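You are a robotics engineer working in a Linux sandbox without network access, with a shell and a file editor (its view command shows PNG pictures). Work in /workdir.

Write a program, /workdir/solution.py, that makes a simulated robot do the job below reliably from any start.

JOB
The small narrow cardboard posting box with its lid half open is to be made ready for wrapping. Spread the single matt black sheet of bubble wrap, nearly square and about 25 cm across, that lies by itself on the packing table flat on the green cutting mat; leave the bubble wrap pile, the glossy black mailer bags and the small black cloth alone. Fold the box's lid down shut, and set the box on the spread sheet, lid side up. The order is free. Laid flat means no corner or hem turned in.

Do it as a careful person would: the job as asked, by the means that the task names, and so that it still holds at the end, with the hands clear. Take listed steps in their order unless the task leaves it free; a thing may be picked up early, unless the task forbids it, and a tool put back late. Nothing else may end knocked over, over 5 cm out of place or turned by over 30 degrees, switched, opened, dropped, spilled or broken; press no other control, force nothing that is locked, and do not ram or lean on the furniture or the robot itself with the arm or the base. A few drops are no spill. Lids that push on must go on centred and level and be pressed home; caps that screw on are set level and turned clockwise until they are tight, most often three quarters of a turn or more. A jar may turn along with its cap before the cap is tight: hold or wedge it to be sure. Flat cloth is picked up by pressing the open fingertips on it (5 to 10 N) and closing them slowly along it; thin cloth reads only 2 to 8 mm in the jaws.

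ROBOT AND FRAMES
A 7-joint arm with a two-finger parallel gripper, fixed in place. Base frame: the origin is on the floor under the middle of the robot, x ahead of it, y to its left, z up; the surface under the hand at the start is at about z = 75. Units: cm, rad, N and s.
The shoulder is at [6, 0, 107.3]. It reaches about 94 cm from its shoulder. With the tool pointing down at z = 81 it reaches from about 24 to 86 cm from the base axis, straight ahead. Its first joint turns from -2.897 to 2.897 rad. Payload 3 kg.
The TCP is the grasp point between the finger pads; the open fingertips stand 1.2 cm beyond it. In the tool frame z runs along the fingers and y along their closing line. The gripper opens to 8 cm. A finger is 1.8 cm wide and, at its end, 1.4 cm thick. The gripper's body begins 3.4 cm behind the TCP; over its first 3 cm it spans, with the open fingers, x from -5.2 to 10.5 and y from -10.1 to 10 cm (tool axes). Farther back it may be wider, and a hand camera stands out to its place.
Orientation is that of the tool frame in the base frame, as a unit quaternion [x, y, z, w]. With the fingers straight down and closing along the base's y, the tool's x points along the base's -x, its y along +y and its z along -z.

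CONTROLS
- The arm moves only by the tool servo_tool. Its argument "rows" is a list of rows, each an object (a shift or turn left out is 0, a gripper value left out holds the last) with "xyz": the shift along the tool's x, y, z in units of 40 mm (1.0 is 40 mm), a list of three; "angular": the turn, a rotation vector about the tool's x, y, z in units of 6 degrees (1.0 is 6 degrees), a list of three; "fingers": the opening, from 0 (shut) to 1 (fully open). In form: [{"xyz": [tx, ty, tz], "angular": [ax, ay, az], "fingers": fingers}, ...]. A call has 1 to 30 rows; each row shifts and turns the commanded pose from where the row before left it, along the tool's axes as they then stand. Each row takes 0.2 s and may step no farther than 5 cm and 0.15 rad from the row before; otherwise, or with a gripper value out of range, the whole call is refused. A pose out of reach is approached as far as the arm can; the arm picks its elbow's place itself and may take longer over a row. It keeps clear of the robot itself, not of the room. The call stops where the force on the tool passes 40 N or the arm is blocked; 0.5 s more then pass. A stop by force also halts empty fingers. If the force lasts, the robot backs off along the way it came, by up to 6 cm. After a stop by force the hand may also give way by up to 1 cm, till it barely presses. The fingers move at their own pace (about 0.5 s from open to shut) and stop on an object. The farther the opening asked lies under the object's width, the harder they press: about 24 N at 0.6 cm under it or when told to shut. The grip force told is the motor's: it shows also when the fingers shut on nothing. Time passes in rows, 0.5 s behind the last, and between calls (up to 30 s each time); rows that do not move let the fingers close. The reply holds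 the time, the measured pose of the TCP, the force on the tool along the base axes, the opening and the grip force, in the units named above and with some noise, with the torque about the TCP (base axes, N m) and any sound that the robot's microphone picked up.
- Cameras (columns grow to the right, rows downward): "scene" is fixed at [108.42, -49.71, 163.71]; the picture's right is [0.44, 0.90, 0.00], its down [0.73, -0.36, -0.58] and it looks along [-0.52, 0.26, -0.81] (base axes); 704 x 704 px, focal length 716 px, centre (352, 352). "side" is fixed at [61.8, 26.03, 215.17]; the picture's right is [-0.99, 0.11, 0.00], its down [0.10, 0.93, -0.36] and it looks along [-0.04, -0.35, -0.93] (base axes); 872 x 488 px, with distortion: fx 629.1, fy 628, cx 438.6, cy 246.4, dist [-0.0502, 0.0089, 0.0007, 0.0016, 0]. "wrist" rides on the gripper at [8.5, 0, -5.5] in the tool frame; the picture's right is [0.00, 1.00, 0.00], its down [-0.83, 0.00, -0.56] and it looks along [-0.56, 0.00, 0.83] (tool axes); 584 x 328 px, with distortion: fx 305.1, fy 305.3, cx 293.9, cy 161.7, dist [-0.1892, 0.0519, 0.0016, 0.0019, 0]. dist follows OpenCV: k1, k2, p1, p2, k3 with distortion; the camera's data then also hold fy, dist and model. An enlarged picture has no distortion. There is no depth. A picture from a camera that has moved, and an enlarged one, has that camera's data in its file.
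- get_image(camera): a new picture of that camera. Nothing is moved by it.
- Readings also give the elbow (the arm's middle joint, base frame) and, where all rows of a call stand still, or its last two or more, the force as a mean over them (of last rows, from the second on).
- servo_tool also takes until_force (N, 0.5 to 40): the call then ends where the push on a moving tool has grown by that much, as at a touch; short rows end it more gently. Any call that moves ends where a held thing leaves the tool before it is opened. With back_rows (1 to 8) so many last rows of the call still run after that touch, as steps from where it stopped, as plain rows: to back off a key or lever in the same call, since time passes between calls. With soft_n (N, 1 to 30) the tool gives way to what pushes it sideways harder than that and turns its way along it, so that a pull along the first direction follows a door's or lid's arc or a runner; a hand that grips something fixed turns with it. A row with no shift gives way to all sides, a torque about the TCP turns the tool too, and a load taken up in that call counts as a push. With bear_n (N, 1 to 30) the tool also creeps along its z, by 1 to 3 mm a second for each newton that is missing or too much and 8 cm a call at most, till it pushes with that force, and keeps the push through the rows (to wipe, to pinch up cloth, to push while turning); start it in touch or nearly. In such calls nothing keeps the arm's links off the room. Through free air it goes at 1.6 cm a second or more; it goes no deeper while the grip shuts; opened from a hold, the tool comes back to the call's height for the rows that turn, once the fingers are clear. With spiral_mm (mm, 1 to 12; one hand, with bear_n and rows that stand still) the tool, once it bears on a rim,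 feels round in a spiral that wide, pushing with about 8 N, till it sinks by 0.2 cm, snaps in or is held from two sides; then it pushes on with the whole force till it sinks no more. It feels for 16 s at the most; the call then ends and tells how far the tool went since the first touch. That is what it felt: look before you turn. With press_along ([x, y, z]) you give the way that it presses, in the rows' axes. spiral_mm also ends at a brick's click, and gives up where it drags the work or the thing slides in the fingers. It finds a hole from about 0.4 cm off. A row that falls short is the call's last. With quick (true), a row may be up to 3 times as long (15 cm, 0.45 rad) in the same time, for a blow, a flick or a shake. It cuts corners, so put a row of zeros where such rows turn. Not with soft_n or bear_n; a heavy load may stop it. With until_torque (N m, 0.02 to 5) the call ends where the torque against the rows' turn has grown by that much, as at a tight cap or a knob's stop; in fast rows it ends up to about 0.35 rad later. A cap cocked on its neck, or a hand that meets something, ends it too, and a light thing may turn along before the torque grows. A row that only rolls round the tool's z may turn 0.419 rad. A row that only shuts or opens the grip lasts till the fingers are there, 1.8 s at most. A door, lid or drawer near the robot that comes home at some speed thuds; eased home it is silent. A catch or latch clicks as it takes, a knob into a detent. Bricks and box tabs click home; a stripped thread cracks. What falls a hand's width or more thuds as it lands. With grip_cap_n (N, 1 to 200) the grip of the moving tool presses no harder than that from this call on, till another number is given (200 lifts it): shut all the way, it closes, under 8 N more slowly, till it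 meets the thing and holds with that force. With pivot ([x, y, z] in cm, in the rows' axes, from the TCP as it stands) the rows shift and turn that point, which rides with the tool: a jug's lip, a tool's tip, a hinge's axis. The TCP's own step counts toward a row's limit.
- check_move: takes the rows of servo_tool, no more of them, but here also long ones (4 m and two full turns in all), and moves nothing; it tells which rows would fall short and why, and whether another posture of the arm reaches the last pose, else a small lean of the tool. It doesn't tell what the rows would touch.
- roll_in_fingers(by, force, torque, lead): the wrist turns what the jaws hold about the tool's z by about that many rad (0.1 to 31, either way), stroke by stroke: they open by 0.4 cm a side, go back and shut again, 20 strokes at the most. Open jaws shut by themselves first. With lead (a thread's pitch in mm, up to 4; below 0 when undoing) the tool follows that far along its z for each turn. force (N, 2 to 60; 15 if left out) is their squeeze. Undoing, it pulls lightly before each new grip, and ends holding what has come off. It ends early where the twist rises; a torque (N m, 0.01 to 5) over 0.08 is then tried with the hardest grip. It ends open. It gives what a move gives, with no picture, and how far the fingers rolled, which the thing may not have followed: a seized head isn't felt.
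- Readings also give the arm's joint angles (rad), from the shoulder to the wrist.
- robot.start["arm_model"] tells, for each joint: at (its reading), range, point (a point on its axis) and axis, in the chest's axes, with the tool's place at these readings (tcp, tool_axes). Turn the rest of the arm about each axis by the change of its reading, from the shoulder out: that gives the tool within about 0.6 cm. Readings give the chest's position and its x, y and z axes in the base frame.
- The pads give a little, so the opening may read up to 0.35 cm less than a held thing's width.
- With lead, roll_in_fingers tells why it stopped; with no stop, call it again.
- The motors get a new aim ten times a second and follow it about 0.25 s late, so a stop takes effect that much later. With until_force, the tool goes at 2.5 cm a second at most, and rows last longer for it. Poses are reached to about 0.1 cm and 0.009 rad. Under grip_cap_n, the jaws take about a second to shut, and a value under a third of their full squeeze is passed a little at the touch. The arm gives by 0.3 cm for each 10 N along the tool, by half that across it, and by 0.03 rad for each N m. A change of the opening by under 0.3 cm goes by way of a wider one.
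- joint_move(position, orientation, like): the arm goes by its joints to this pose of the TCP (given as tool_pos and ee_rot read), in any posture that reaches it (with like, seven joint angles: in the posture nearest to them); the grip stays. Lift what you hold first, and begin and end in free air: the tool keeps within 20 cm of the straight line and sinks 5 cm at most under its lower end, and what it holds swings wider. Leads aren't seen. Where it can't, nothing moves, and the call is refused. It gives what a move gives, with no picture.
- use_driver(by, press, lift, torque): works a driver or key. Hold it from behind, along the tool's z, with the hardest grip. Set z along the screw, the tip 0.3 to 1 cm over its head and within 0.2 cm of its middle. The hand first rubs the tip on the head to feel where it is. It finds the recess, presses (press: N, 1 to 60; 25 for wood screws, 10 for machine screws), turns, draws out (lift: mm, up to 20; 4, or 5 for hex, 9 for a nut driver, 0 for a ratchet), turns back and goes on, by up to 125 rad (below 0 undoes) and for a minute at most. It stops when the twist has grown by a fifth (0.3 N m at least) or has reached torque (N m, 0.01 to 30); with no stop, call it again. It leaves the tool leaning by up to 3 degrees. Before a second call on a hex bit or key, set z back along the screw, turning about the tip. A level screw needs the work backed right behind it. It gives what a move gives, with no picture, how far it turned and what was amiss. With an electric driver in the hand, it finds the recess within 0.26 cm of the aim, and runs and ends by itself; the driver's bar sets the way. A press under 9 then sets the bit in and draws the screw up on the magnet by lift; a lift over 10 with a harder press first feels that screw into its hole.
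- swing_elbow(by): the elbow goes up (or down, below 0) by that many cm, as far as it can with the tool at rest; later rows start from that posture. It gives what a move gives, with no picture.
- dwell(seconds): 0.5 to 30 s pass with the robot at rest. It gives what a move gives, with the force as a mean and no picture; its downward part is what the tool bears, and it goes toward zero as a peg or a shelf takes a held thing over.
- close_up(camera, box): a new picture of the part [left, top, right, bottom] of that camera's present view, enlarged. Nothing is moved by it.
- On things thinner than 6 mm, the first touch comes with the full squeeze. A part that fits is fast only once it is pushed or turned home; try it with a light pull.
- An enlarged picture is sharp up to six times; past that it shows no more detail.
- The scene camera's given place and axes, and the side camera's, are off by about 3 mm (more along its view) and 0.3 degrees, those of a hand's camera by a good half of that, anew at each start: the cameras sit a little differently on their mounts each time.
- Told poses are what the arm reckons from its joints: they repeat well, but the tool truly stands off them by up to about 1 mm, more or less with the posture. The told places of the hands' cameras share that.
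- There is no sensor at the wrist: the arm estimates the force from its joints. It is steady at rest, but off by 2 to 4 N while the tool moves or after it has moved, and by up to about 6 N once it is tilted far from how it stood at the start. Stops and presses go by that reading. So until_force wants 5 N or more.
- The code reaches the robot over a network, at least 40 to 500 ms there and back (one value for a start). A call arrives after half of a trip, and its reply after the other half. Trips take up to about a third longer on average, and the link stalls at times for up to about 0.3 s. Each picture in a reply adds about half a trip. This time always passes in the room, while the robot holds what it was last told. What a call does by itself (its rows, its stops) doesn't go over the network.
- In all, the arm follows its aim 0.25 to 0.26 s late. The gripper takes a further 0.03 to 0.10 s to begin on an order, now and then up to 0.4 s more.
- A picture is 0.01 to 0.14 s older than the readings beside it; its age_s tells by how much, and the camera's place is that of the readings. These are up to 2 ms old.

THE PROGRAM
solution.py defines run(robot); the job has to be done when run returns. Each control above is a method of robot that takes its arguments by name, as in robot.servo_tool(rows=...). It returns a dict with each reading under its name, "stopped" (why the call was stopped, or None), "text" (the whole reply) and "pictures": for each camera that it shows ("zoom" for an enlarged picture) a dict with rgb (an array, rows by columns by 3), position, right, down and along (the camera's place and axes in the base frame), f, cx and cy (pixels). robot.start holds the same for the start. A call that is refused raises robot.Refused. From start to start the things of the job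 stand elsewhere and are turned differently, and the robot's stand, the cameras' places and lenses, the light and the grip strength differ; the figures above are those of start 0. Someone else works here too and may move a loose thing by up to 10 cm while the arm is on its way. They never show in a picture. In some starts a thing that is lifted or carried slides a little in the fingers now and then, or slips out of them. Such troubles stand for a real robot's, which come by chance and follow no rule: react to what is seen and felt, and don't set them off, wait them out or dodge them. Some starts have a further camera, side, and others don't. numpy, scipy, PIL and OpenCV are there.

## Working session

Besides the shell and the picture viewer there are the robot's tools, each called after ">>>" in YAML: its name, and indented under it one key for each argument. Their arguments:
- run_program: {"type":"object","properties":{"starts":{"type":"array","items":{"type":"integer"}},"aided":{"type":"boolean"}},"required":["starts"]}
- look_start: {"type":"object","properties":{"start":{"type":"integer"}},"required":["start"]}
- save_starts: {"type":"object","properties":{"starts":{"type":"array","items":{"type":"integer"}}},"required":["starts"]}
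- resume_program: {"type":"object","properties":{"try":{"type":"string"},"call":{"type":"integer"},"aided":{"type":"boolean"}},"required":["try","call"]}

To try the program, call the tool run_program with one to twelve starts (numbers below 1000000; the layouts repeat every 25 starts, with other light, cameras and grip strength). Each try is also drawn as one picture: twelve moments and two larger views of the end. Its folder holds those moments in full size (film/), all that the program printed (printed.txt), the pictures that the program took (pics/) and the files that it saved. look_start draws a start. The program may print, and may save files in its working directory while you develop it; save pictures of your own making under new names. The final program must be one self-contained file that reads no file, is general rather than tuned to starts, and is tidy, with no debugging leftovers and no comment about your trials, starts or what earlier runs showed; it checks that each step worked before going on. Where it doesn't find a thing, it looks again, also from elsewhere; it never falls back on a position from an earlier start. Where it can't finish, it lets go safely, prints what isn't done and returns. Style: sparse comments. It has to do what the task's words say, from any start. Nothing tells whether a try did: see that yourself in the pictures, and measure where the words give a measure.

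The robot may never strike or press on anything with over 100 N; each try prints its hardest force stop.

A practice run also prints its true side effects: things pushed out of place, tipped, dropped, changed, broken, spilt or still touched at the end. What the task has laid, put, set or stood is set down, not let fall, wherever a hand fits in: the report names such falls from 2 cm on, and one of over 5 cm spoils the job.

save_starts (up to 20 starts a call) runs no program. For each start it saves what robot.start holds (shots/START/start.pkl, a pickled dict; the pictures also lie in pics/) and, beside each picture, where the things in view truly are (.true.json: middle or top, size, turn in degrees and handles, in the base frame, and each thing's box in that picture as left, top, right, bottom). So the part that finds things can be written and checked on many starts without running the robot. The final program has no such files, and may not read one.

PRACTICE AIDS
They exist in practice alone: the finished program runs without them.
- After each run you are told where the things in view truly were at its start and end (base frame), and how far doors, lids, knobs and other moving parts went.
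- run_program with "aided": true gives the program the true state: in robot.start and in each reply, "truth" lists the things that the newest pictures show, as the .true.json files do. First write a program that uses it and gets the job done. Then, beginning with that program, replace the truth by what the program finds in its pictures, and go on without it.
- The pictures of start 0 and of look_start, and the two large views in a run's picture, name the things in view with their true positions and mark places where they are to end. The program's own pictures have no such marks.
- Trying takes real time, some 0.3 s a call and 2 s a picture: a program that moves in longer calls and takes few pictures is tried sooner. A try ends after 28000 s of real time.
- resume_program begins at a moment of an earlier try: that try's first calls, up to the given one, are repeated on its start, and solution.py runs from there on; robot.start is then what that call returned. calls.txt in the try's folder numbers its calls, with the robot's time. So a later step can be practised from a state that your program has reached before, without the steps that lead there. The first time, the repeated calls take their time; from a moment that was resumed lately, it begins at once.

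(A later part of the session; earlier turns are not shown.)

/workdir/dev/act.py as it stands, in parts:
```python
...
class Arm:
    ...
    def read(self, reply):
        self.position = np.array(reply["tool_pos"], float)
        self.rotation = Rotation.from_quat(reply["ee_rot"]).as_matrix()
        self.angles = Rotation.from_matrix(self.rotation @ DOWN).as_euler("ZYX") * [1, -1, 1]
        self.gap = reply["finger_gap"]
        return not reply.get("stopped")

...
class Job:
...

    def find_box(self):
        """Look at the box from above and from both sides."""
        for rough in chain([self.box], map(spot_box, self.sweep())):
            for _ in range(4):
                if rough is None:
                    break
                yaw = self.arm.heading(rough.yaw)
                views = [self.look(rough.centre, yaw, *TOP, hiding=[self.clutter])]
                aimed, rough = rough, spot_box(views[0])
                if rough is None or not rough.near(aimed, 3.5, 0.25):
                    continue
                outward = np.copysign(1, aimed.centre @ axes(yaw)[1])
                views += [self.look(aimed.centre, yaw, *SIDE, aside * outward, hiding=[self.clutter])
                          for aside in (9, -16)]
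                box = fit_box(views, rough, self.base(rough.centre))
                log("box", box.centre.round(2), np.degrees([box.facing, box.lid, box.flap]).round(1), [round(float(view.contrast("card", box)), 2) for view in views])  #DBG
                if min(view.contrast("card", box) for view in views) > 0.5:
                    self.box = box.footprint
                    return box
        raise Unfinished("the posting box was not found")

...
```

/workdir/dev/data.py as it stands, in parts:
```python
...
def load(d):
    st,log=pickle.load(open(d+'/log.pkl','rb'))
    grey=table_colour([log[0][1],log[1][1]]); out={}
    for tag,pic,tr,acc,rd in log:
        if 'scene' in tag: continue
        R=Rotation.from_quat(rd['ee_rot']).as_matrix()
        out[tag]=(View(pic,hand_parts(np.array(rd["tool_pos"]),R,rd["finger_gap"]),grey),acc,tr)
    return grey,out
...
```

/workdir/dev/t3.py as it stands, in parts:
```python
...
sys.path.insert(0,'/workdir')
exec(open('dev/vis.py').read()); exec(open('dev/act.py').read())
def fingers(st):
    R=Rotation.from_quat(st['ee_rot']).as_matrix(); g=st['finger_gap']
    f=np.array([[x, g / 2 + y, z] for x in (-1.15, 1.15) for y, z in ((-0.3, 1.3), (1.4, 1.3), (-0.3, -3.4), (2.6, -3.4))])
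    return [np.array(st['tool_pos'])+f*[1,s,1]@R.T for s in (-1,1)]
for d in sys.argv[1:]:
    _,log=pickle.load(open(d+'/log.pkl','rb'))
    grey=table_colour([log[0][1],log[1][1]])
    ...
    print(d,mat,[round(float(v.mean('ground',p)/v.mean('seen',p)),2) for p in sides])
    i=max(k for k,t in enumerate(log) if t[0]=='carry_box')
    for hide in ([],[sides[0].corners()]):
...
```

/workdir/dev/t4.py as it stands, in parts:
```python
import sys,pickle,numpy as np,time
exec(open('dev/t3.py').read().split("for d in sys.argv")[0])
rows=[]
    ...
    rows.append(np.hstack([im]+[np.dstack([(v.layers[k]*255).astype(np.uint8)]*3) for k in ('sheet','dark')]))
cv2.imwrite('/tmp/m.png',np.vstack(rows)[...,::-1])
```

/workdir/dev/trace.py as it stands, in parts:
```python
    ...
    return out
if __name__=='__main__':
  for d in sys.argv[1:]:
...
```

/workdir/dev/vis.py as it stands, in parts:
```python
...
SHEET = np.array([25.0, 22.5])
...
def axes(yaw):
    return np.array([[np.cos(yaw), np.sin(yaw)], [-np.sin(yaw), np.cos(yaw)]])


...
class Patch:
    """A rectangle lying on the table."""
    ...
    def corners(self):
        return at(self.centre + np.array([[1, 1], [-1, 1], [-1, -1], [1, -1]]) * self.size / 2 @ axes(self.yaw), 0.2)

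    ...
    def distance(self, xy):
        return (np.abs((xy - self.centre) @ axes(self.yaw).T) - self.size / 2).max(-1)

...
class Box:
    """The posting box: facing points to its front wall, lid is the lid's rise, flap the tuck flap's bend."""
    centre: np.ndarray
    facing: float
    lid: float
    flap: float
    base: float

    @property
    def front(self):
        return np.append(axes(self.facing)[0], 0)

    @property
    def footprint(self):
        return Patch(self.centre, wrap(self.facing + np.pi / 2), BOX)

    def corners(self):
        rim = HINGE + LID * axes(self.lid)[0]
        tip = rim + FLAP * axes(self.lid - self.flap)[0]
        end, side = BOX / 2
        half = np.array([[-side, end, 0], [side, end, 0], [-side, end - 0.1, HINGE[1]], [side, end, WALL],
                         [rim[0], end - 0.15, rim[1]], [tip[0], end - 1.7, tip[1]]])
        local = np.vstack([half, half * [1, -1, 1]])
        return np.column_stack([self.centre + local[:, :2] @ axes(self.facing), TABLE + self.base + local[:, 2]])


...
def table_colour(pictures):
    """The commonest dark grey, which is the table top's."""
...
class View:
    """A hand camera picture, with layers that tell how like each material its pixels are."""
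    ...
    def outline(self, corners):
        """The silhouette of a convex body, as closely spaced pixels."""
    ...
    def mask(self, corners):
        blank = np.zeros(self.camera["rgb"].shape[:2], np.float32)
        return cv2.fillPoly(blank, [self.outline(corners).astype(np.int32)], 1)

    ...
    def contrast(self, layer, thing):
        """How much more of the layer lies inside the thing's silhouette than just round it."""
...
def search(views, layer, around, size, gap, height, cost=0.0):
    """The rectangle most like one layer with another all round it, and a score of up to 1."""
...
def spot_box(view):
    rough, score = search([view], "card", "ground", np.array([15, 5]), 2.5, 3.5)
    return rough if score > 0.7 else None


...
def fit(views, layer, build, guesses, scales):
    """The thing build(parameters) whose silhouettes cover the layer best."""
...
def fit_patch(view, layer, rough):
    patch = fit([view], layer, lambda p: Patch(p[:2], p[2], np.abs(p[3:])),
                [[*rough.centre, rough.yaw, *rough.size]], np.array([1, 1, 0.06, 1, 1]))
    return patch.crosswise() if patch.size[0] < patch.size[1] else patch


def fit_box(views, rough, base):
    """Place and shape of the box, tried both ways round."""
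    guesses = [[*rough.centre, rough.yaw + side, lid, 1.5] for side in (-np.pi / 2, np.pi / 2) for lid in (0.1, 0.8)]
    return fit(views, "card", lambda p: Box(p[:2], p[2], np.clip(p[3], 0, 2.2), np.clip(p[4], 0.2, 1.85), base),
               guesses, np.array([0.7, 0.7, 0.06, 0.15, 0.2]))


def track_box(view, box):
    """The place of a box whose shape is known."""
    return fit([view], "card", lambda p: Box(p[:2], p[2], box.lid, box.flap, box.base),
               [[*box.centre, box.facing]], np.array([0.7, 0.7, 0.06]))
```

>>> run_program:
  starts: [1,6,17,5]
  aided: true

```text
start 1: the program ran to its end; ended at 184 s after 108 calls; force stops 0; side effects: none; picture: runs/022_start1/film.png
truly, at the start (base frame, cm): bubble wrap sheet middle [41.0, 11.0, 75.2], its own corners [[53.7, 22.0, 75.2], [28.7, 22.5, 75.2], [28.3, 0.0, 75.2], [53.3, -0.5, 75.2]], 100% lying open; cutting mat top [77.0, -22.0, 75.2], turned -180.0 degrees; posting box lid middle [68.6, -1.2, 80.7], turned to 45.6 degrees (shut 90.0, open 0.0); posting box middle [68.7, -2.1, 75.1], turned -83.0 degrees; black mailer bag middle [29.7, -21.0, 77.0], its own corners [[39.4, -6.8, 77.0], [25.2, -4.4, 77.1], [19.8, -35.9, 77.0], [34.1, -38.4, 77.1]], 100% lying open; black mailer bag middle [29.7, -20.6, 76.7], its own corners [[38.8, -6.0, 76.7], [24.4, -4.3, 76.7], [20.6, -36.0, 76.7], [35.0, -37.8, 76.8]], 100% lying open; black mailer pile middle [35.5, -21.0, 75.8], turned 173.0 degrees; clear plastic bag middle [48.2, -25.0, 76.1], its own corners [[47.5, -13.9, 76.1], [39.5, -18.2, 76.5], [49.1, -36.7, 76.1], [57.2, -32.5, 76.2]], 100% lying open; clear plastic bag middle [48.5, -21.3, 75.8], its own corners [[50.9, -10.3, 75.9], [42.0, -12.3, 76.2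], [46.2, -32.7, 75.3], [55.2, -30.9, 75.9]], 100% lying open; clear plastic bag middle [48.7, -21.5, 75.5], its own corners [[49.2, -10.4, 75.4], [40.8, -13.8, 76.4], [48.2, -33.2, 75.3], [56.8, -30.0, 75.9]], 100% lying open; clear plastic bag middle [51.3, -21.1, 75.3], its own corners [[54.8, -10.5, 75.5], [45.7, -11.4, 75.1], [47.8, -32.3, 75.1], [57.0, -31.4, 75.5]], 100% lying open; brown rectangular glasses middle [55.8, -36.8, 76.8], turned -180.0 degrees; right temple arm middle [56.4, -37.3, 76.3], turned to 87.7 degrees (shut 88.0, open 0.0); left temple arm middle [55.4, -37.3, 75.7], turned to 85.0 degrees (shut 85.0, open 0.0); pink square glasses middle [55.8, -41.5, 76.8], turned -180.0 degrees; right temple arm middle [56.4, -42.3, 76.2], turned to 87.7 degrees (shut 88.0, open 0.0)
truly, at the end (base frame, cm): bubble wrap sheet middle [76.0, -21.6, 75.4], its own corners [[88.5, -10.4, 75.4], [63.5, -10.3, 75.4], [63.5, -32.8, 75.4], [88.3, -32.9, 75.4]], 100% lying open; cutting mat top [77.0, -22.0, 75.2], turned 180.0 degrees; posting box lid middle [76.2, -21.4, 79.4], turned to 90.0 degrees (shut 90.0, open 0.0); posting box middle [76.1, -21.4, 75.8], turned 180.0 degrees; tuck flap middle [73.7, -21.4, 78.1], turned to 104.9 degrees (shut 0.0, open 105.0); box front wall middle [73.1, -21.4, 77.5], turned to 90.0 degrees (shut 0.0, open 90.0); box back wall middle [79.0, -21.4, 77.6], turned to 90.0 degrees (shut 0.0, open 90.0); lid ear middle [76.4, -13.5, 77.6], turned to 90.0 degrees (shut 0.0, open 90.0); box near end wall middle [76.1, -13.0, 77.2], turned to 90.0 degrees (shut 0.0, open 90.0); cutting mat middle [73.5, -25.9, 75.1], turned 180.0 degrees; grey rectangular glasses middle [73.1, -36.8, 76.8], turned -180.0 degrees; right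 temple arm middle [73.7, -37.3, 76.3], turned to 87.7 degrees (shut 88.0, open 0.0); left temple arm middle [72.7, -37.3, 75.7], turned to 85.0 degrees (shut 85.0, open 0.0); third stock box flap middle [80.4, -47.1, 83.6], turned to 2.0 degrees (shut 90.0, open 0.0); right stock box flap middle [64.1, -46.7, 84.1], turned to -3.0 degrees (shut 90.0, open 0.0); narrow black sunglasses middle [73.1, -41.0, 76.8], turned -180.0 degrees
truly, parts that move: posting box lid turns from 90 (shut) to 0 (open) degrees: 45.6 at the start, 45.6 to 90 on the way, 90 at the end; right temple arm turns from 88 (shut) to 0 (open) degrees: 87.7 at the start, 87.7 to 87.7 on the way, 87.7 at the end; left temple arm turns from 85 (shut) to 0 (open) degrees: 85 at the start, 85 to 85 on the way, 85 at the end; right temple arm turns from 88 (shut) to 0 (open) degrees: 87.7 at the start, 87.7 to 87.7 on the way, 87.7 at the end; lid ear turns from 0 (shut) to 90 (open) degrees: 90 at the start, 90 to 90 on the way, 90 at the end; corner tab turns from 0 (shut) to 90 (open) degrees: 90 at the start, 90 to 90 on the way, 90 at the end; box near end wall turns from 0 (shut) to 90 (open) degrees: 90 at the start, 90 to 90 on the way, 90 at the end; corner tab turns from 0 (shut) to 90 (open) degrees: 90 at the start, 90 to 90 on the way, 90 at the end
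FAULT drop at 0.65 [64.39, -10.71, 92.89] 0.0

start 6: the program ran to its end; ended at 372 s after 193 calls; force stops 0; side effects: none; picture: runs/022_start6/film.png
truly, at the start (base frame, cm): bubble wrap sheet middle [41.0, 11.0, 75.2], its own corners [[53.7, 22.0, 75.2], [28.7, 22.5, 75.2], [28.3, 0.0, 75.2], [53.3, -0.5, 75.2]], 100% lying open; cutting mat top [77.0, -22.0, 75.2], turned -180.0 degrees; posting box lid middle [61.1, -1.4, 80.7], turned to 45.6 degrees (shut 90.0, open 0.0); posting box middle [60.3, -1.0, 75.1], turned 154.0 degrees; black mailer bag middle [29.7, -21.0, 77.0], its own corners [[39.4, -6.8, 77.0], [25.2, -4.4, 77.1], [19.8, -35.9, 77.0], [34.1, -38.4, 77.1]], 100% lying open; black mailer bag middle [29.7, -20.6, 76.7], its own corners [[38.8, -6.0, 76.7], [24.4, -4.3, 76.7], [20.6, -36.0, 76.7], [35.0, -37.8, 76.8]], 100% lying open; black mailer pile middle [35.5, -21.0, 75.8], turned 173.0 degrees; clear plastic bag middle [48.2, -25.0, 76.1], its own corners [[47.5, -13.9, 76.1], [39.5, -18.2, 76.5], [49.1, -36.7, 76.1], [57.2, -32.5, 76.2]], 100% lying open; clear plastic bag middle [48.5, -21.3, 75.8], its own corners [[50.9, -10.3, 75.9], [42.0, -12.3, 76.2], [46.2, -32.7, 75.3], [55.2, -30.9, 75.9]], 100% lying open; clear plastic bag middle [48.7, -21.5, 75.5], its own corners [[49.2, -10.4, 75.4], [40.8, -13.8, 76.4], [48.2, -33.2, 75.3], [56.8, -30.0, 75.9]], 100% lying open; clear plastic bag middle [51.3, -21.1, 75.3], its own corners [[54.8, -10.5, 75.5], [45.7, -11.4, 75.1], [47.8, -32.3, 75.1], [57.0, -31.4, 75.5]], 100% lying open; brown rectangular glasses middle [55.8, -36.8, 76.8], turned -180.0 degrees; left temple arm middle [55.4, -37.3, 75.7], turned to 85.0 degrees (shut 85.0, open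 0.0); right temple arm middle [56.4, -37.3, 76.3], turned to 87.7 degrees (shut 88.0, open 0.0); bubble wrap pile middle [26.2, -50.7, 75.1], turned 180.0 degrees; lid ear middle [56.8, -8.1, 79.4], turned to 90.0 degrees (shut 0.0, open 90.0)
truly, at the end (base frame, cm): bubble wrap sheet middle [76.0, -22.2, 75.5], its own corners [[88.7, -11.3, 75.4], [63.8, -10.7, 75.4], [63.3, -33.2, 75.4], [88.2, -33.7, 75.7]], 100% lying open; cutting mat top [77.0, -22.0, 75.2], turned 180.0 degrees; posting box lid middle [75.9, -22.8, 79.4], turned to 90.0 degrees (shut 90.0, open 0.0); tuck flap middle [78.4, -22.8, 78.1], turned to 104.8 degrees (shut 0.0, open 105.0); box back wall middle [73.0, -22.9, 77.6], turned to 90.0 degrees (shut 0.0, open 90.0); box front wall middle [78.9, -22.8, 77.4], turned to 90.0 degrees (shut 0.0, open 90.0); lid ear middle [75.7, -14.9, 77.7], turned to 90.0 degrees (shut 0.0, open 90.0); box far end wall middle [75.9, -14.4, 77.2], turned to 90.0 degrees (shut 0.0, open 90.0); cutting mat middle [73.5, -25.9, 75.1], turned 180.0 degrees; grey rectangular glasses middle [73.1, -36.8, 76.8], turned -180.0 degrees; right temple arm middle [73.7, -37.3, 76.3], turned to 87.6 degrees (shut 88.0, open 0.0); left temple arm middle [72.7, -37.3, 75.7], turned to 85.0 degrees (shut 85.0, open 0.0); third stock box flap middle [80.4, -47.1, 83.6], turned to 2.0 degrees (shut 90.0, open 0.0); right stock box flap middle [64.1, -46.7, 84.1], turned to -3.0 degrees (shut 90.0, open 0.0); narrow black sunglasses middle [73.1, -41.0, 76.8], turned -180.0 degrees; second stock box flap middle [82.5, -48.0, 83.4], turned to 0.0 degrees (shut 90.0, open 0.0)
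truly, parts that move: posting box lid turns from 90 (shut) to 0 (open) degrees: 45.6 at the start, 45.6 to 90 on the way, 90 at the end; left temple arm turns from 85 (shut) to 0 (open) degrees: 85 at the start, 85 to 85 on the way, 85 at the end; right temple arm turns from 88 (shut) to 0 (open) degrees: 87.7 at the start, 87.6 to 87.7 on the way, 87.6 at the end; lid ear turns from 0 (shut) to 90 (open) degrees: 90 at the start, 90 to 90 on the way, 90 at the end; tuck flap turns from 0 (shut) to 105 (open) degrees: 90 at the start, 90 to 105 on the way, 104.8 at the end; lid ear turns from 0 (shut) to 90 (open) degrees: 90 at the start, 90 to 90 on the way, 90 at the end; box front wall turns from 0 (shut) to 90 (open) degrees: 90 at the start, 0 to 90 on the way, 90 at the end; lid ear turns from 0 (shut) to 90 (open) degrees: 90 at the start, 90 to 90 on the way, 90 at the end
FAULT drop at 0.2 [49.69, 2.81, 92.93] 0.0

start 17: the program ran to its end; ended at 248 s after 134 calls; force stops 0; side effects: none; picture: runs/022_start17/film.png
truly, at the start (base frame, cm): bubble wrap sheet middle [41.0, 11.0, 75.2], its own corners [[53.7, 22.0, 75.2], [28.7, 22.5, 75.2], [28.3, 0.0, 75.2], [53.3, -0.5, 75.2]], 100% lying open; cutting mat top [77.0, -22.0, 75.2], turned -180.0 degrees; posting box lid middle [61.3, -3.3, 80.7], turned to 45.6 degrees (shut 90.0, open 0.0); posting box middle [61.4, -4.2, 75.1], turned -87.0 degrees; black mailer bag middle [29.7, -21.0, 77.0], its own corners [[39.4, -6.8, 77.0], [25.2, -4.4, 77.1], [19.8, -35.9, 77.0], [34.1, -38.4, 77.1]], 100% lying open; black mailer bag middle [29.7, -20.6, 76.7], its own corners [[38.8, -6.0, 76.7], [24.4, -4.3, 76.7], [20.6, -36.0, 76.7], [35.0, -37.8, 76.8]], 100% lying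 open; black mailer pile middle [35.5, -21.0, 75.8], turned 173.0 degrees; clear plastic bag middle [48.2, -25.0, 76.1], its own corners [[47.5, -13.9, 76.1], [39.5, -18.2, 76.5], [49.1, -36.7, 76.1], [57.2, -32.5, 76.2]], 100% lying open; bubble wrap pile middle [26.2, -50.7, 75.1], turned 180.0 degrees; clear plastic bag middle [48.5, -21.3, 75.8], its own corners [[50.9, -10.3, 75.9], [42.0, -12.3, 76.2], [46.2, -32.7, 75.3], [55.2, -30.9, 75.9]], 100% lying open; clear plastic bag middle [48.7, -21.5, 75.5], its own corners [[49.2, -10.4, 75.4], [40.8, -13.8, 76.4], [48.2, -33.2, 75.3], [56.8, -30.0, 75.9]], 100% lying open; brown rectangular glasses middle [55.8, -36.8, 76.8], turned -180.0 degrees; pink square glasses middle [55.8, -41.5, 76.8], turned -180.0 degrees; left temple arm middle [55.4, -37.3, 75.7], turned to 85.0 degrees (shut 85.0, open 0.0); right temple arm middle [56.4, -37.3, 76.3], turned to 87.7 degrees (shut 88.0, open 0.0); clear plastic bag middle [51.3, -21.1, 75.3], its own corners [[54.8, -10.5, 75.5], [45.7, -11.4, 75.1], [47.8, -32.3, 75.1], [57.0, -31.4, 75.5]], 100% lying open
truly, at the end (base frame, cm): bubble wrap sheet middle [76.5, -22.3, 75.6], its own corners [[89.5, -11.8, 75.7], [64.6, -10.6, 75.4], [63.6, -33.0, 75.4], [88.6, -33.9, 75.7]], 100% lying open; cutting mat top [77.0, -22.0, 75.2], turned 180.0 degrees; posting box lid middle [75.5, -21.8, 79.4], turned to 90.0 degrees (shut 90.0, open 0.0); posting box middle [75.6, -21.8, 75.8], turned -178.0 degrees; tuck flap middle [73.1, -21.8, 78.0], turned to 104.9 degrees (shut 0.0, open 105.0); box front wall middle [72.5, -21.8, 77.4], turned to 90.0 degrees (shut 0.0, open 90.0); box back wall middle [78.4, -21.7, 77.7], turned to 90.0 degrees (shut 0.0, open 90.0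); box near end wall middle [75.3, -13.4, 77.3], turned to 90.0 degrees (shut 0.0, open 90.0); cutting mat middle [73.5, -25.9, 75.1], turned 180.0 degrees; grey rectangular glasses middle [73.1, -36.8, 76.8], turned -180.0 degrees; right temple arm middle [73.7, -37.3, 76.3], turned to 87.7 degrees (shut 88.0, open 0.0); left temple arm middle [72.7, -37.3, 75.7], turned to 85.0 degrees (shut 85.0, open 0.0); right stock box flap middle [64.1, -46.7, 84.1], turned to -3.0 degrees (shut 90.0, open 0.0); third stock box flap middle [80.4, -47.1, 83.6], turned to 2.0 degrees (shut 90.0, open 0.0); narrow black sunglasses middle [73.1, -41.0, 76.8], turned -180.0 degrees; right temple arm middle [73.7, -41.5, 76.3], turned to 87.7 degrees (shut 88.0, open 0.0)
truly, parts that move: posting box lid turns from 90 (shut) to 0 (open) degrees: 45.6 at the start, 45.6 to 90 on the way, 90 at the end; left temple arm turns from 85 (shut) to 0 (open) degrees: 85 at the start, 85 to 85 on the way, 85 at the end; right temple arm turns from 88 (shut) to 0 (open) degrees: 87.7 at the start, 87.7 to 87.7 on the way, 87.7 at the end; lid ear turns from 0 (shut) to 90 (open) degrees: 90 at the start, 90 to 90 on the way, 90 at the end; corner tab turns from 0 (shut) to 90 (open) degrees: 90 at the start, 90 to 90 on the way, 90 at the end; box near end wall turns from 0 (shut) to 90 (open) degrees: 90 at the start, 90 to 90 on the way, 90 at the end; corner tab turns from 0 (shut) to 90 (open) degrees: 90 at the start, 90 to 90 on the way, 90 at the end; tuck flap turns from 0 (shut) to 105 (open) degrees: 90 at the start, 90 to 105 on the way, 104.9 at the end
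FAULT drop at 0.8 [69.85, -16.09, 92.77] 0.0

start 5: the program ran to its end; ended at 204 s after 108 calls; force stops 0; side effects: none; picture: runs/022_start5/film.png
truly, at the start (base frame, cm): bubble wrap sheet middle [41.0, 11.0, 75.2], its own corners [[53.7, 22.0, 75.2], [28.7, 22.5, 75.2], [28.3, 0.0, 75.2], [53.3, -0.5, 75.2]], 100% lying open; cutting mat top [77.0, -22.0, 75.2], turned -180.0 degrees; posting box lid middle [76.0, 2.2, 80.7], turned to 45.6 degrees (shut 90.0, open 0.0); posting box middle [76.2, 1.3, 75.1], turned -78.0 degrees; lid ear middle [68.4, -0.5, 79.4], turned to 90.0 degrees (shut 0.0, open 90.0); corner tab middle [67.9, 0.9, 76.9], turned to 90.0 degrees (shut 0.0, open 90.0); box near end wall middle [68.0, -0.5, 76.6], turned to 90.0 degrees (shut 0.0, open 90.0); corner tab middle [68.5, -1.8, 76.9], turned to 90.0 degrees (shut 0.0, open 90.0); tuck flap middle [76.6, -0.7, 81.7], turned to 90.0 degrees (shut 0.0, open 105.0); box back wall middle [75.6, 4.2, 76.9], turned to 90.0 degrees (shut 0.0, open 90.0); clear plastic bag middle [48.5, -21.3, 75.8], its own corners [[50.9, -10.3, 75.9], [42.0, -12.3, 76.2], [46.2, -32.7, 75.3], [55.2, -30.9, 75.9]], 100% lying open
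truly, at the end (base frame, cm): bubble wrap sheet middle [75.2, -22.8, 75.6], its own corners [[88.0, -12.0, 75.4], [63.1, -11.3, 75.4], [62.4, -33.7, 75.4], [87.3, -34.4, 75.5]], 100% lying open; cutting mat top [77.0, -22.0, 75.2], turned -180.0 degrees; posting box lid middle [76.4, -22.4, 79.4], turned to 90.0 degrees (shut 90.0, open 0.0); posting box middle [76.3, -22.4, 75.8], turned -179.0 degrees; tuck flap middle [73.9, -22.5, 78.2], turned to 104.7 degrees (shut 0.0, open 105.0); box front wall middle [73.3, -22.5, 77.5], turned to 90.0 degrees (shut 0.0, open 90.0); box back wall middle [79.2, -22.4, 77.7], turned to 90.0 degrees (shut 0.0, open 90.0); box near end wall middle [76.1, -14.0, 77.3], turned to 90.0 degrees (shut 0.0, open 90.0); cutting mat middle [73.5, -25.9, 75.1], turned -180.0 degrees; grey rectangular glasses middle [73.1, -36.8, 76.8], turned -180.0 degrees; right temple arm middle [73.7, -37.3, 76.3], turned to 87.6 degrees (shut 88.0, open 0.0); left temple arm middle [72.7, -37.3, 75.7], turned to 85.0 degrees (shut 85.0, open 0.0); third stock box flap middle [80.4, -47.1, 83.6], turned to 2.0 degrees (shut 90.0, open 0.0); right stock box flap middle [64.1, -46.7, 84.1], turned to -3.0 degrees (shut 90.0, open 0.0); narrow black sunglasses middle [73.1, -41.0, 76.8], turned -180.0 degrees; second stock box flap middle [82.5, -48.0, 83.4], turned to 0.0 degrees (shut 90.0, open 0.0)
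truly, parts that move: posting box lid turns from 90 (shut) to 0 (open) degrees: 45.6 at the start, 45.6 to 90 on the way, 90 at the end; lid ear turns from 0 (shut) to 90 (open) degrees: 90 at the start, 90 to 90 on the way, 90 at the end; corner tab turns from 0 (shut) to 90 (open) degrees: 90 at the start, 90 to 90 on the way, 90 at the end; box near end wall turns from 0 (shut) to 90 (open) degrees: 90 at the start, 3 to 90 on the way, 90 at the end; corner tab turns from 0 (shut) to 90 (open) degrees: 90 at the start, 90 to 90 on the way, 90 at the end; tuck flap turns from 0 (shut) to 105 (open) degrees: 90 at the start, 90 to 105 on the way, 104.7 at the end; box back wall turns from 0 (shut) to 90 (open) degrees: 90 at the start, 75.2 to 90 on the way, 90 at the end; lid ear turns from 0 (shut) to 90 (open) degrees: 90 at the start, 90 to 90 on the way, 90 at the end
FAULT drop at 0.65 [64.86, -11.17, 92.98] 0.0
```

```bash
cd /workdir; for d in runs/022_start6 runs/022_start17 runs/022_start5; do echo "$d: $(grep -o 'top [0-9.]* open' $d/trace.txt | awk '{print $2}' | uniq | tr '\n' ' ')"; grep -E ">> |left the tool" $d/trace.txt | sed 's/   >> //' | grep -v -E "^(track|target)" | cut -c1-110;  done
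```

```text
runs/022_start6: 75.2 81.2 79.3 79.2 76.6 76.5 76.6 
box [60.63 -1.25] [154.3  48.6  82.4] [0.93, 0.9, 0.78]
press True 5.06
box [60.08 -1.01] [-26.2  11.6  85.5] [0.94, 0.92, 0.9]
sheet [41.2  10.77] -1.0 [25.54 22.88] [1. 1. 1. 1.]
pinch [41.33 10.7  76.66] 0.45 [0. 0.]
carried [49.69  2.81 92.93] 0.0
sheet [47.96  4.64] 3.3 [24.7  23.49] [1. 1. 1. 0.]
pinch [47.95  4.68 76.82] 0.82 [0. 0.]
carried [ 76.1  -22.47  93.06] 0.67
sheet [ 75.21 -22.36] 6.8 [23.91 23.11] [1. 1. 1. 1.]
sheet [ 76.32 -22.7 ] 0.4 [23.9  23.05] [1. 1. 1. 1.]
box [60.1  -1.02] [-26.1  11.   84.2] [0.94, 0.92, 0.89]
set down [ 76.35 -22.8   77.55] 6.1
box [ 76.37 -22.79] [-179.4   32.    94.3] [0.84, 0.85, 0.89]
box [ 76.34 -22.77] [-179.3   31.6   94.8] [0.94, 0.82, 0.88]
press True 5.09
box [ 76.26 -22.79] [-179.7   33.6   95. ] [0.87, 0.83, 0.9]
press True 5.11
box [ 75.9  -22.77] [-179.9   30.    94. ] [0.86, 0.84, 0.88]
box [ 75.72 -22.79] [ 0.1 11.  84.2] [0.93, 0.78, 0.87]
press True 5.1
box [ 75.8  -22.79] [ 0.2  9.8 82.5] [0.91, 0.79, 0.9]
box [ 75.78 -22.8 ] [ 0.1 10.7 83.5] [0.94, 0.76, 0.89]
box [ 75.98 -22.77] [-179.8   31.9   94.8] [0.94, 0.78, 0.87]
press True 5.11
box [ 75.8  -22.78] [ 0.3 10.1 83. ] [0.87, 0.81, 0.91]
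sheet [ 76.31 -22.62] -0.9 [25.41 22.71] [1. 1. 1. 1.]
runs/022_start17: 75.2 81.6 79.4 77.6 77.5 
box [61.29 -4.14] [-87.   43.   93.9] [0.93, 0.87, 0.9]
press True 4.93
box [61.28 -4.73] [ 93.   0. 106.] [0.91, 0.88, 0.88]
sheet [40.81 10.99] -0.7 [24.98 22.5 ] [1. 1. 1. 1.]
pinch [40.84 11.01 76.53] 0.46 [0. 0.]
carried [ 69.85 -16.09  92.77] 0.0
sheet [ 66.52 -14.61] 6.5 [23.58 22.2 ] [1. 0. 1. 1.]
sheet [ 66.52 -14.45] 6.1 [23.68 22.62] [1. 0. 1. 1.]
sheet [ 66.52 -14.47] 6.3 [23.62 22.62] [1. 0. 1. 1.]
sheet [ 66.52 -14.49] 6.0 [23.65 22.63] [1. 0. 1. 1.]
sheet [ 66.5  -14.48] 6.2 [23.59 22.56] [1. 0. 1. 1.]
sheet [ 66.51 -14.48] 6.3 [23.63 22.63] [1. 0. 1. 1.]
sheet [ 66.5  -14.47] 6.2 [23.63 22.61] [1. 0. 1. 1.]
pinch [ 66.59 -14.53  76.72] 0.65 [0. 0.]
carried [ 75.54 -21.64  92.83] 0.63
sheet [ 75.2  -21.58] 3.5 [23.56 22.18] [1. 1. 1. 1.]
sheet [ 75.55 -21.61] 1.5 [23.6  22.07] [1. 1. 1. 1.]
box [61.27 -4.7 ] [ 93.   0. 106.] [0.91, 0.88, 0.88]
set down [ 75.57 -21.59  77.58] 6.09
box [ 75.73 -21.64] [  2.1   0.  106. ] [0.87, 0.75, 0.81]
box [ 75.73 -21.65] [  2.2   0.  106. ] [0.84, 0.77, 0.79]
press True 4.89
box [ 75.63 -21.69] [  2.1   0.  106. ] [0.88, 0.75, 0.83]
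sheet [ 76.56 -22.22] -1.9 [24.92 21.99] [1. 1. 1. 1.]
runs/022_start5: 75.2 80.4 78.9 76.6 76.3 
box [75.98  1.44] [-78.1  46.9  84. ] [0.93, 0.88, 0.91]
press True 4.98
box [76.2   0.59] [100.8  15.6  88.2] [0.94, 0.91, 0.92]
sheet [41.   11.07] -1.2 [25.54 22.94] [1. 1. 1. 1.]
pinch [40.99 11.09 76.61] 0.44 [0. 0.]
carried [ 64.86 -11.17  92.98] 0.0
sheet [ 65.48 -12.04] 12.1 [24.29 23.1 ] [0. 1. 1. 1.]
pinch [ 65.52 -12.08  76.9 ] 0.79 [0. 0.]
carried [ 76.   -21.8   92.93] 0.66
sheet [ 74.86 -22.23] 3.0 [24.48 23.28] [1. 1. 1. 1.]
sheet [ 76.21 -22.18] 1.1 [24.38 23.71] [1.   1.   1.   0.89]
box [76.17  0.68] [100.8  12.8  85.9] [0.94, 0.93, 0.93]
set down [ 76.43 -22.26  77.56] 6.14
box [ 76.33 -22.26] [ 1.  14.7 85.8] [0.82, 0.74, 0.88]
box [ 76.32 -22.26] [ 1.  14.5 86. ] [0.85, 0.79, 0.86]
press True 5.01
box [ 76.27 -22.2 ] [ 1.  14.6 86.5] [0.74, 0.78, 0.87]
sheet [ 75.19 -22.81] -2.0 [25.64 22.84] [1. 1. 1. 1.]
```

```bash
cd /workdir && nproc && python - <<'EOF'
def sub(s, a, b):
    assert s.count(a) == 1, (s.count(a), a)
    return s.replace(a, b)
v=open('dev/vis.py').read()
v=sub(v,'''    """The posting box: facing points to its front wall, lid is the lid's rise, flap the tuck flap's bend."""''',
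'''    """The posting box: facing points to its front wall, lid is the lid's rise, flap the tuck flap's bend.

    Bright card bleeds into a dark ground, so that it looks larger all round by halo.
    """''')
v=sub(v,'''    base: float

''','''    base: float
    halo: float = 0.0

''')
v=sub(v,'''        local = np.vstack([half, half * [1, -1, 1]])
''','''        half += self.halo * np.array([[-1, 1, -1], [1, 1, -1], [-1, 1, 1], [1, 1, 1], [0.7, 1, 1], [1, 1, 0]])
        local = np.vstack([half, half * [1, -1, 1]])
''')
old=v[v.index("def fit_box"):]
v=sub(v,old,'''def fit_box(views, rough, base):
    """Place and shape of the box, tried both ways round."""
    def build(p):
        return Box(p[:2], p[2], np.clip(p[3], 0, 2.2), np.clip(p[4], 0.2, 1.85), base, np.clip(p[5], -0.2, 0.3))

    guesses = [[*rough.centre, rough.yaw + side, lid, 1.5, 0] for side in (-np.pi / 2, np.pi / 2) for lid in (0.1, 0.8)]
    return fit(views, "card", build, guesses, np.array([0.7, 0.7, 0.06, 0.15, 0.2, 0.1]))


def track_box(view, box):
    """The place of a box whose shape is known."""
    return fit([view], "card", lambda p: Box(p[:2], p[2], box.lid, box.flap, box.base, box.halo),
               [[*box.centre, box.facing]], np.array([0.7, 0.7, 0.06]))
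''')
open('dev/vis_h.py','w').write(v)
EOF
cat > dev/t5.py <<'EOF'
import sys,pickle,numpy as np,time,os
os.environ['OMP_NUM_THREADS']='1'
from multiprocessing import Pool
exec(open('dev/t3.py').read().split("for d in sys.argv")[0].replace('dev/vis.py',sys.argv[1]))
cv2.setNumThreads(1)
def one(d):
    _,log=pickle.load(open(d+'/log.pkl','rb')); out=[]
    grey=table_colour([log[0][1],log[1][1]])
    v=View(log[1][1],fingers(log[1][4]),grey)
    rough,_=search([v], "green", "ground", SHEET, 0, 0.2); mat=fit_patch(v,'green',rough)
    cl=Patch(mat.centre-axes(mat.yaw)[1]*(mat.size[1]/2+10),mat.yaw,np.array([40,20])).corners()
    i=0; n=0; seen=[]
    while i+2<len(log):
        if all(log[i+k][0]=='find_box' for k in range(3)) and abs(log[i][4]['tool_pos'][2]-92.3)<1 and abs(log[i+1][4]['tool_pos'][2]-98.3)<1:
            views=[View(log[i+k][1],fingers(log[i+k][4])+[cl],grey) for k in range(3)]
            r=spot_box(views[0])
            if r is not None:
                on=mat.distance(r.centre)<0; key=(n==0,bool(on))
                if seen.count(key)<(2 if on else 1):
                    seen.append(key); t0=time.time()
                    b=fit_box(views,r,0.55*on)
                    out.append((d,'open' if n==0 else 'mat' if on else 'table',*np.degrees([b.lid,b.flap]).round(0),round(float(getattr(b,'halo',0)),2),round(min(float(w.contrast('card',b)) for w in views),2),round(time.time()-t0,1)))
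            n+=1; i+=3
        else: i+=1
    return out
if __name__=='__main__':
    R=sum(Pool(4).map(one,sys.argv[2:]),[])
    for k in ('open','table','mat'):
        print(k,' '.join('%s:%d/%d/%.2f/%.2f'%(r[0].split('start')[1],r[2],r[3],r[4],r[5]) for r in R if r[1]==k))
    print('time',max(r[6] for r in R))
EOF
python dev/t5.py dev/vis.py runs/021_start* runs/022_start*; python dev/t5.py dev/vis_h.py runs/021_start* runs/022_start*
```

```text
2
open 15:45/91/0.00/0.87 17:43/95/0.00/0.87 5:48/82/0.00/0.87 9:45/92/0.00/0.90 1:42/91/0.00/0.83 17:43/94/0.00/0.87 5:47/84/0.00/0.88 6:49/82/0.00/0.78
table 15:2/88/0.00/0.88 17:0/106/0.00/0.83 5:11/83/0.00/0.92 9:3/100/0.00/0.91 1:2/106/0.00/0.90 17:0/106/0.00/0.88 5:16/88/0.00/0.91 6:12/85/0.00/0.90
mat 15:2/92/0.00/0.87 15:3/106/0.00/0.90 17:0/93/0.00/0.80 17:0/106/0.00/0.78 5:22/92/0.00/0.81 5:19/91/0.00/0.82 9:4/88/0.00/0.84 9:4/102/0.00/0.85
time 3.9
open 15:45/90/-0.02/0.87 17:44/91/-0.10/0.87 5:48/86/0.06/0.88 9:45/91/-0.02/0.90 1:42/91/0.00/0.83 17:41/92/-0.08/0.86 5:47/87/0.07/0.90 6:49/83/0.01/0.78
table 15:2/106/-0.01/0.88 17:2/106/-0.08/0.86 5:10/106/0.05/0.94 9:5/106/-0.03/0.91 1:2/106/0.00/0.90 17:2/106/-0.07/0.87 5:9/82/0.01/0.91 6:9/106/0.05/0.90
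mat 15:2/104/-0.00/0.87 15:3/91/0.00/0.90 17:4/98/-0.07/0.80 17:3/78/-0.08/0.79 5:15/106/0.05/0.81 5:30/95/0.01/0.84 9:5/104/-0.01/0.84 9:5/90/-0.02/0.85
time 4.5
```

```bash
cd /workdir && cat > dev/t6.py <<'EOF'
import sys,pickle,numpy as np
exec(open('dev/t3.py').read().split("for d in sys.argv")[0].replace('dev/vis.py',sys.argv[1]))
rows=[]
for d in sys.argv[2:]:
    _,log=pickle.load(open(d+'/log.pkl','rb'))
    grey=table_colour([log[0][1],log[1][1]])
    v=View(log[1][1],fingers(log[1][4]),grey)
    rough,_=search([v], "green", "ground", SHEET, 0, 0.2); mat=fit_patch(v,'green',rough)
    cl=Patch(mat.centre-axes(mat.yaw)[1]*(mat.size[1]/2+10),mat.yaw,np.array([40,20])).corners()
    i=max(k for k,t in enumerate(log) if t[0]=='carry_box')
    views=[View(log[i+k][1],fingers(log[i+k][4])+[cl],grey) for k in (1,2,3)]
    print([log[i+k][4]['tool_pos'] for k in (1,2,3)])
    b=fit_box(views,spot_box(views[0]),0.55); print(b)
    T={t['name']:t for t in log[i+1][2]}; print(T['posting box lid'])
    c=np.array(T['posting box lid']['centre'][:2]); tb=Box(c,b.facing,0,1.8,0.55)
    ims=[];ls=[]
    for w in views:
        o=w.outline(b.corners()); m=(o.min(0)+o.max(0))/2; x0=int(np.clip(m[0]-90,0,404)); y0=int(np.clip(m[1]-125,0,78))
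        for L,src in ((ims,w.camera['rgb']),(ls,np.dstack([((w.layers['card']*w.seen+0.3*(1-w.seen))*255).astype(np.uint8)]*3))):
            im=cv2.resize(src[y0:y0+250,x0:x0+180],None,fx=1.6,fy=1.6,interpolation=cv2.INTER_CUBIC)
            cv2.polylines(im,[((o-[x0,y0])*1.6).astype(np.int32)],True,(255,0,0),1)
            cv2.polylines(im,[((w.outline(tb.corners())-[x0,y0])*1.6).astype(np.int32)],True,(0,120,255),1); L.append(im)
    rows.append(np.hstack(ims+ls))
cv2.imwrite('/tmp/m.png',np.vstack(rows)[...,::-1])
EOF
python dev/t6.py dev/vis.py runs/022_start6 runs/022_start5
```

```text
[[76.32, -20.28, 92.33], [82.41, -20.52, 96.6], [60.19, -20.77, 98.18]]
Box(centre=array([ 76.37358067, -22.78635824]), facing=np.float64(-3.1311163780196307), lid=np.float64(0.5584906467200278), flap=np.float64(1.6452903197310471), base=0.55)
{'name': 'posting box lid', 'centre': [76.3, -22.8, 79.4], 'moves': 'turns', 'axis': [-0.01, 1.0, 0.0], 'pivot': [73.4, -22.9, 79.4], 'now': 90.0, 'shut_open': [90.0, 0.0]}
[[76.3, -19.78, 92.25], [82.63, -19.81, 96.54], [60.23, -20.35, 98.41]]
Box(centre=array([ 76.32516396, -22.26148836]), facing=np.float64(0.0181643424848687), lid=np.float64(0.25742564963519615), flap=np.float64(1.4969371362357249), base=0.55)
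{'name': 'posting box lid', 'centre': [76.4, -22.5, 79.6], 'moves': 'turns', 'axis': [0.02, -1.0, 0.01], 'pivot': [79.3, -22.4, 79.5], 'now': 87.4, 'shut_open': [90.0, 0.0]}
```

View /tmp/m.png

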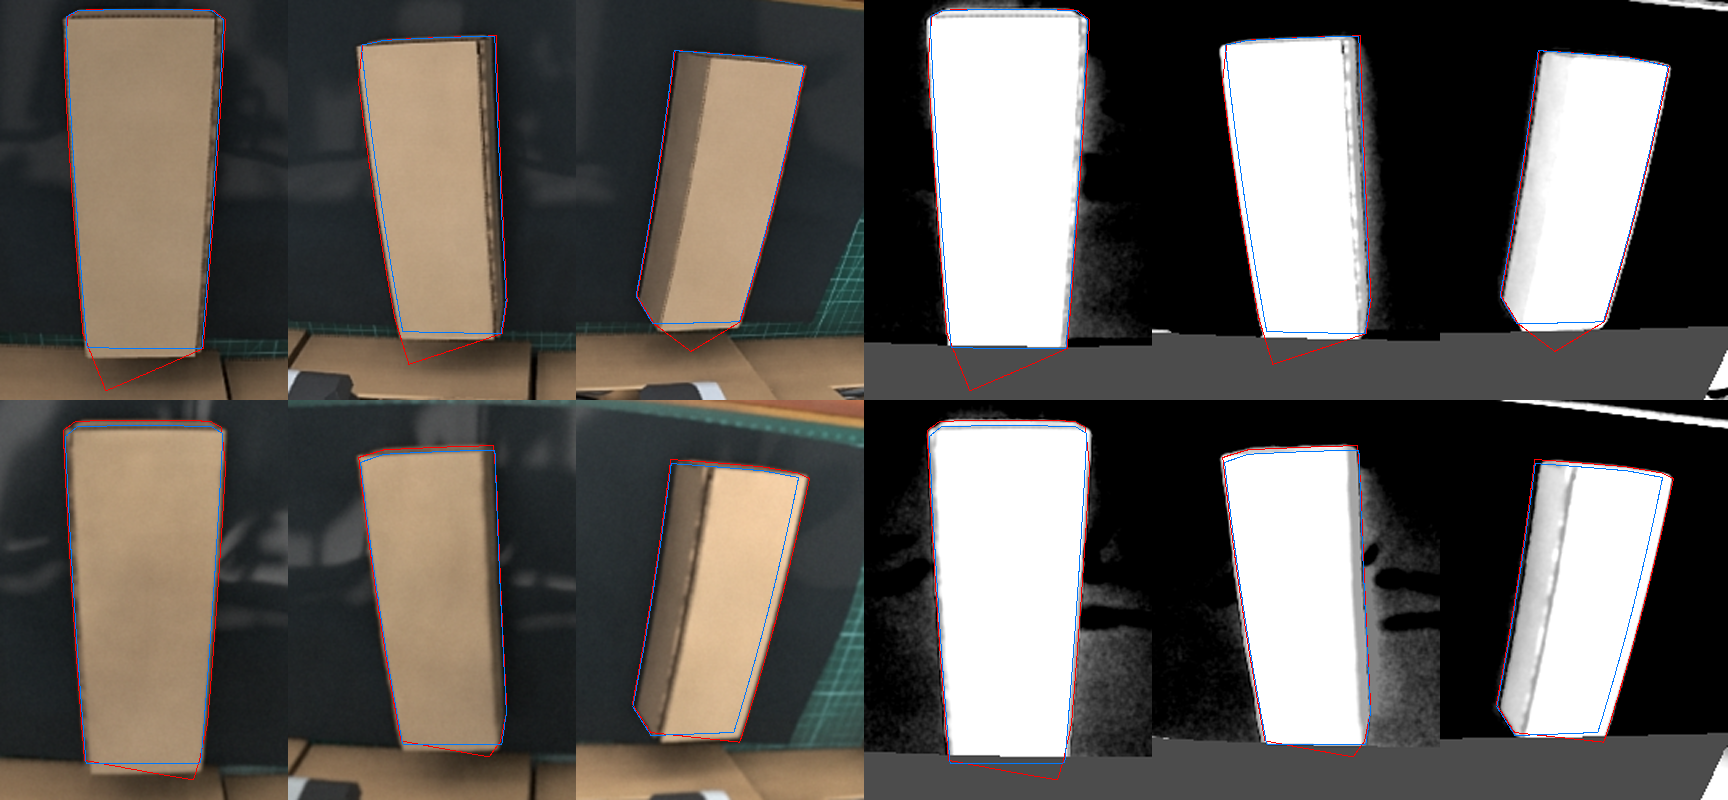

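```bash
cd /workdir && cat > dev/t7.py <<'EOF'
import sys,pickle,numpy as np,time,os
os.environ['OMP_NUM_THREADS']='1'
from multiprocessing import Pool
exec(open('dev/t3.py').read().split("for d in sys.argv")[0].replace('dev/vis.py','dev/vis_h.py'))
cv2.setNumThreads(1)
def score(views,b): return sum(float(((2*w.layers['card']-1)*w.seen*w.mask(b.corners())).sum()) for w in views)
def one(d):
    _,log=pickle.load(open(d+'/log.pkl','rb')); out=[]
    grey=table_colour([log[0][1],log[1][1]])
    v=View(log[1][1],fingers(log[1][4]),grey)
    rough,_=search([v], "green", "ground", SHEET, 0, 0.2); mat=fit_patch(v,'green',rough)
    cl=Patch(mat.centre-axes(mat.yaw)[1]*(mat.size[1]/2+10),mat.yaw,np.array([40,20])).corners()
    i=0; n=0; seen=[]
    while i+2<len(log):
        if all(log[i+k][0]=='find_box' for k in range(3)) and log[i][4]['tool_pos'][2]<93 and log[i+1][4]['tool_pos'][2]>94:
            views=[View(log[i+k][1],fingers(log[i+k][4])+[cl],grey) for k in range(3)]
            r=spot_box(views[0])
            if r is not None:
                on=mat.distance(r.centre)<0; key=(n==0,bool(on))
                if seen.count(key)<(2 if on else 1):
                    seen.append(key); res=[]
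                    for lids,g in (((0,0.1),0.05),((0.6,1.3),0.8)):
                        b=fit(views,'card',lambda p: Box(p[:2], p[2], np.clip(p[3], *lids), np.clip(p[4], 0.2, 1.85), 0.7*on+np.clip(p[6],-.3,.3), np.clip(p[5], -0.2, 0.3)),
                          [[*r.centre, r.yaw + s, g, 1.5, 0,0] for s in (-np.pi / 2, np.pi / 2)], np.array([0.7, 0.7, 0.06, 0.1, 0.2, 0.1,0.15]))
                        res.append(b)
                    b=fit_box(views,r,0.7*on)
                    out.append((d,'open' if n==0 else 'mat' if on else 'table',np.degrees(b.lid),np.degrees(b.flap),100*(score(views,res[1])/score(views,res[0])-1)))
            n+=1; i+=3
        else: i+=1
    return out
if __name__=='__main__':
    R=sum(Pool(2).map(one,sys.argv[1:]),[])
    for k in ('open','table','mat'):
        print(k,' '.join('%s:%d/%d/%+.1f%%'%(r[0][6:8]+'_'+r[0].split('start')[1],*r[2:]) for r in R if r[1]==k))
EOF
python dev/t7.py runs/021_start* runs/022_start*
```

```text
open 21_15:45/90/+6.3% 21_17:44/90/+6.3% 21_5:47/85/+8.0% 21_9:44/90/+7.0% 22_1:42/90/+6.3% 22_17:40/92/+3.9% 22_5:47/86/+9.6% 22_6:48/82/+9.2%
table 21_15:2/105/-3.2% 21_17:1/105/-3.8% 21_5:9/105/-3.3% 21_9:4/105/-3.2% 22_1:2/105/-2.4% 22_17:1/105/-3.8% 22_5:9/81/-3.1% 22_6:9/105/-3.5%
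mat 21_15:2/84/-1.0% 21_15:2/99/-0.9% 21_17:4/95/-1.9% 21_17:3/79/-1.7% 21_5:14/89/-0.2% 21_5:11/105/-0.1% 21_9:4/98/-1.0% 21_9:4/79/-1.1% 22_1:5/82/-0.5% 22_1:5/80/-0.3% 22_17:1/77/-1.3% 22_17:1/105/-1.3% 22_5:8/91/-0.0% 22_5:12/84/-0.1% 22_6:21/93/+0.1% 22_6:20/92/+0.1%
```

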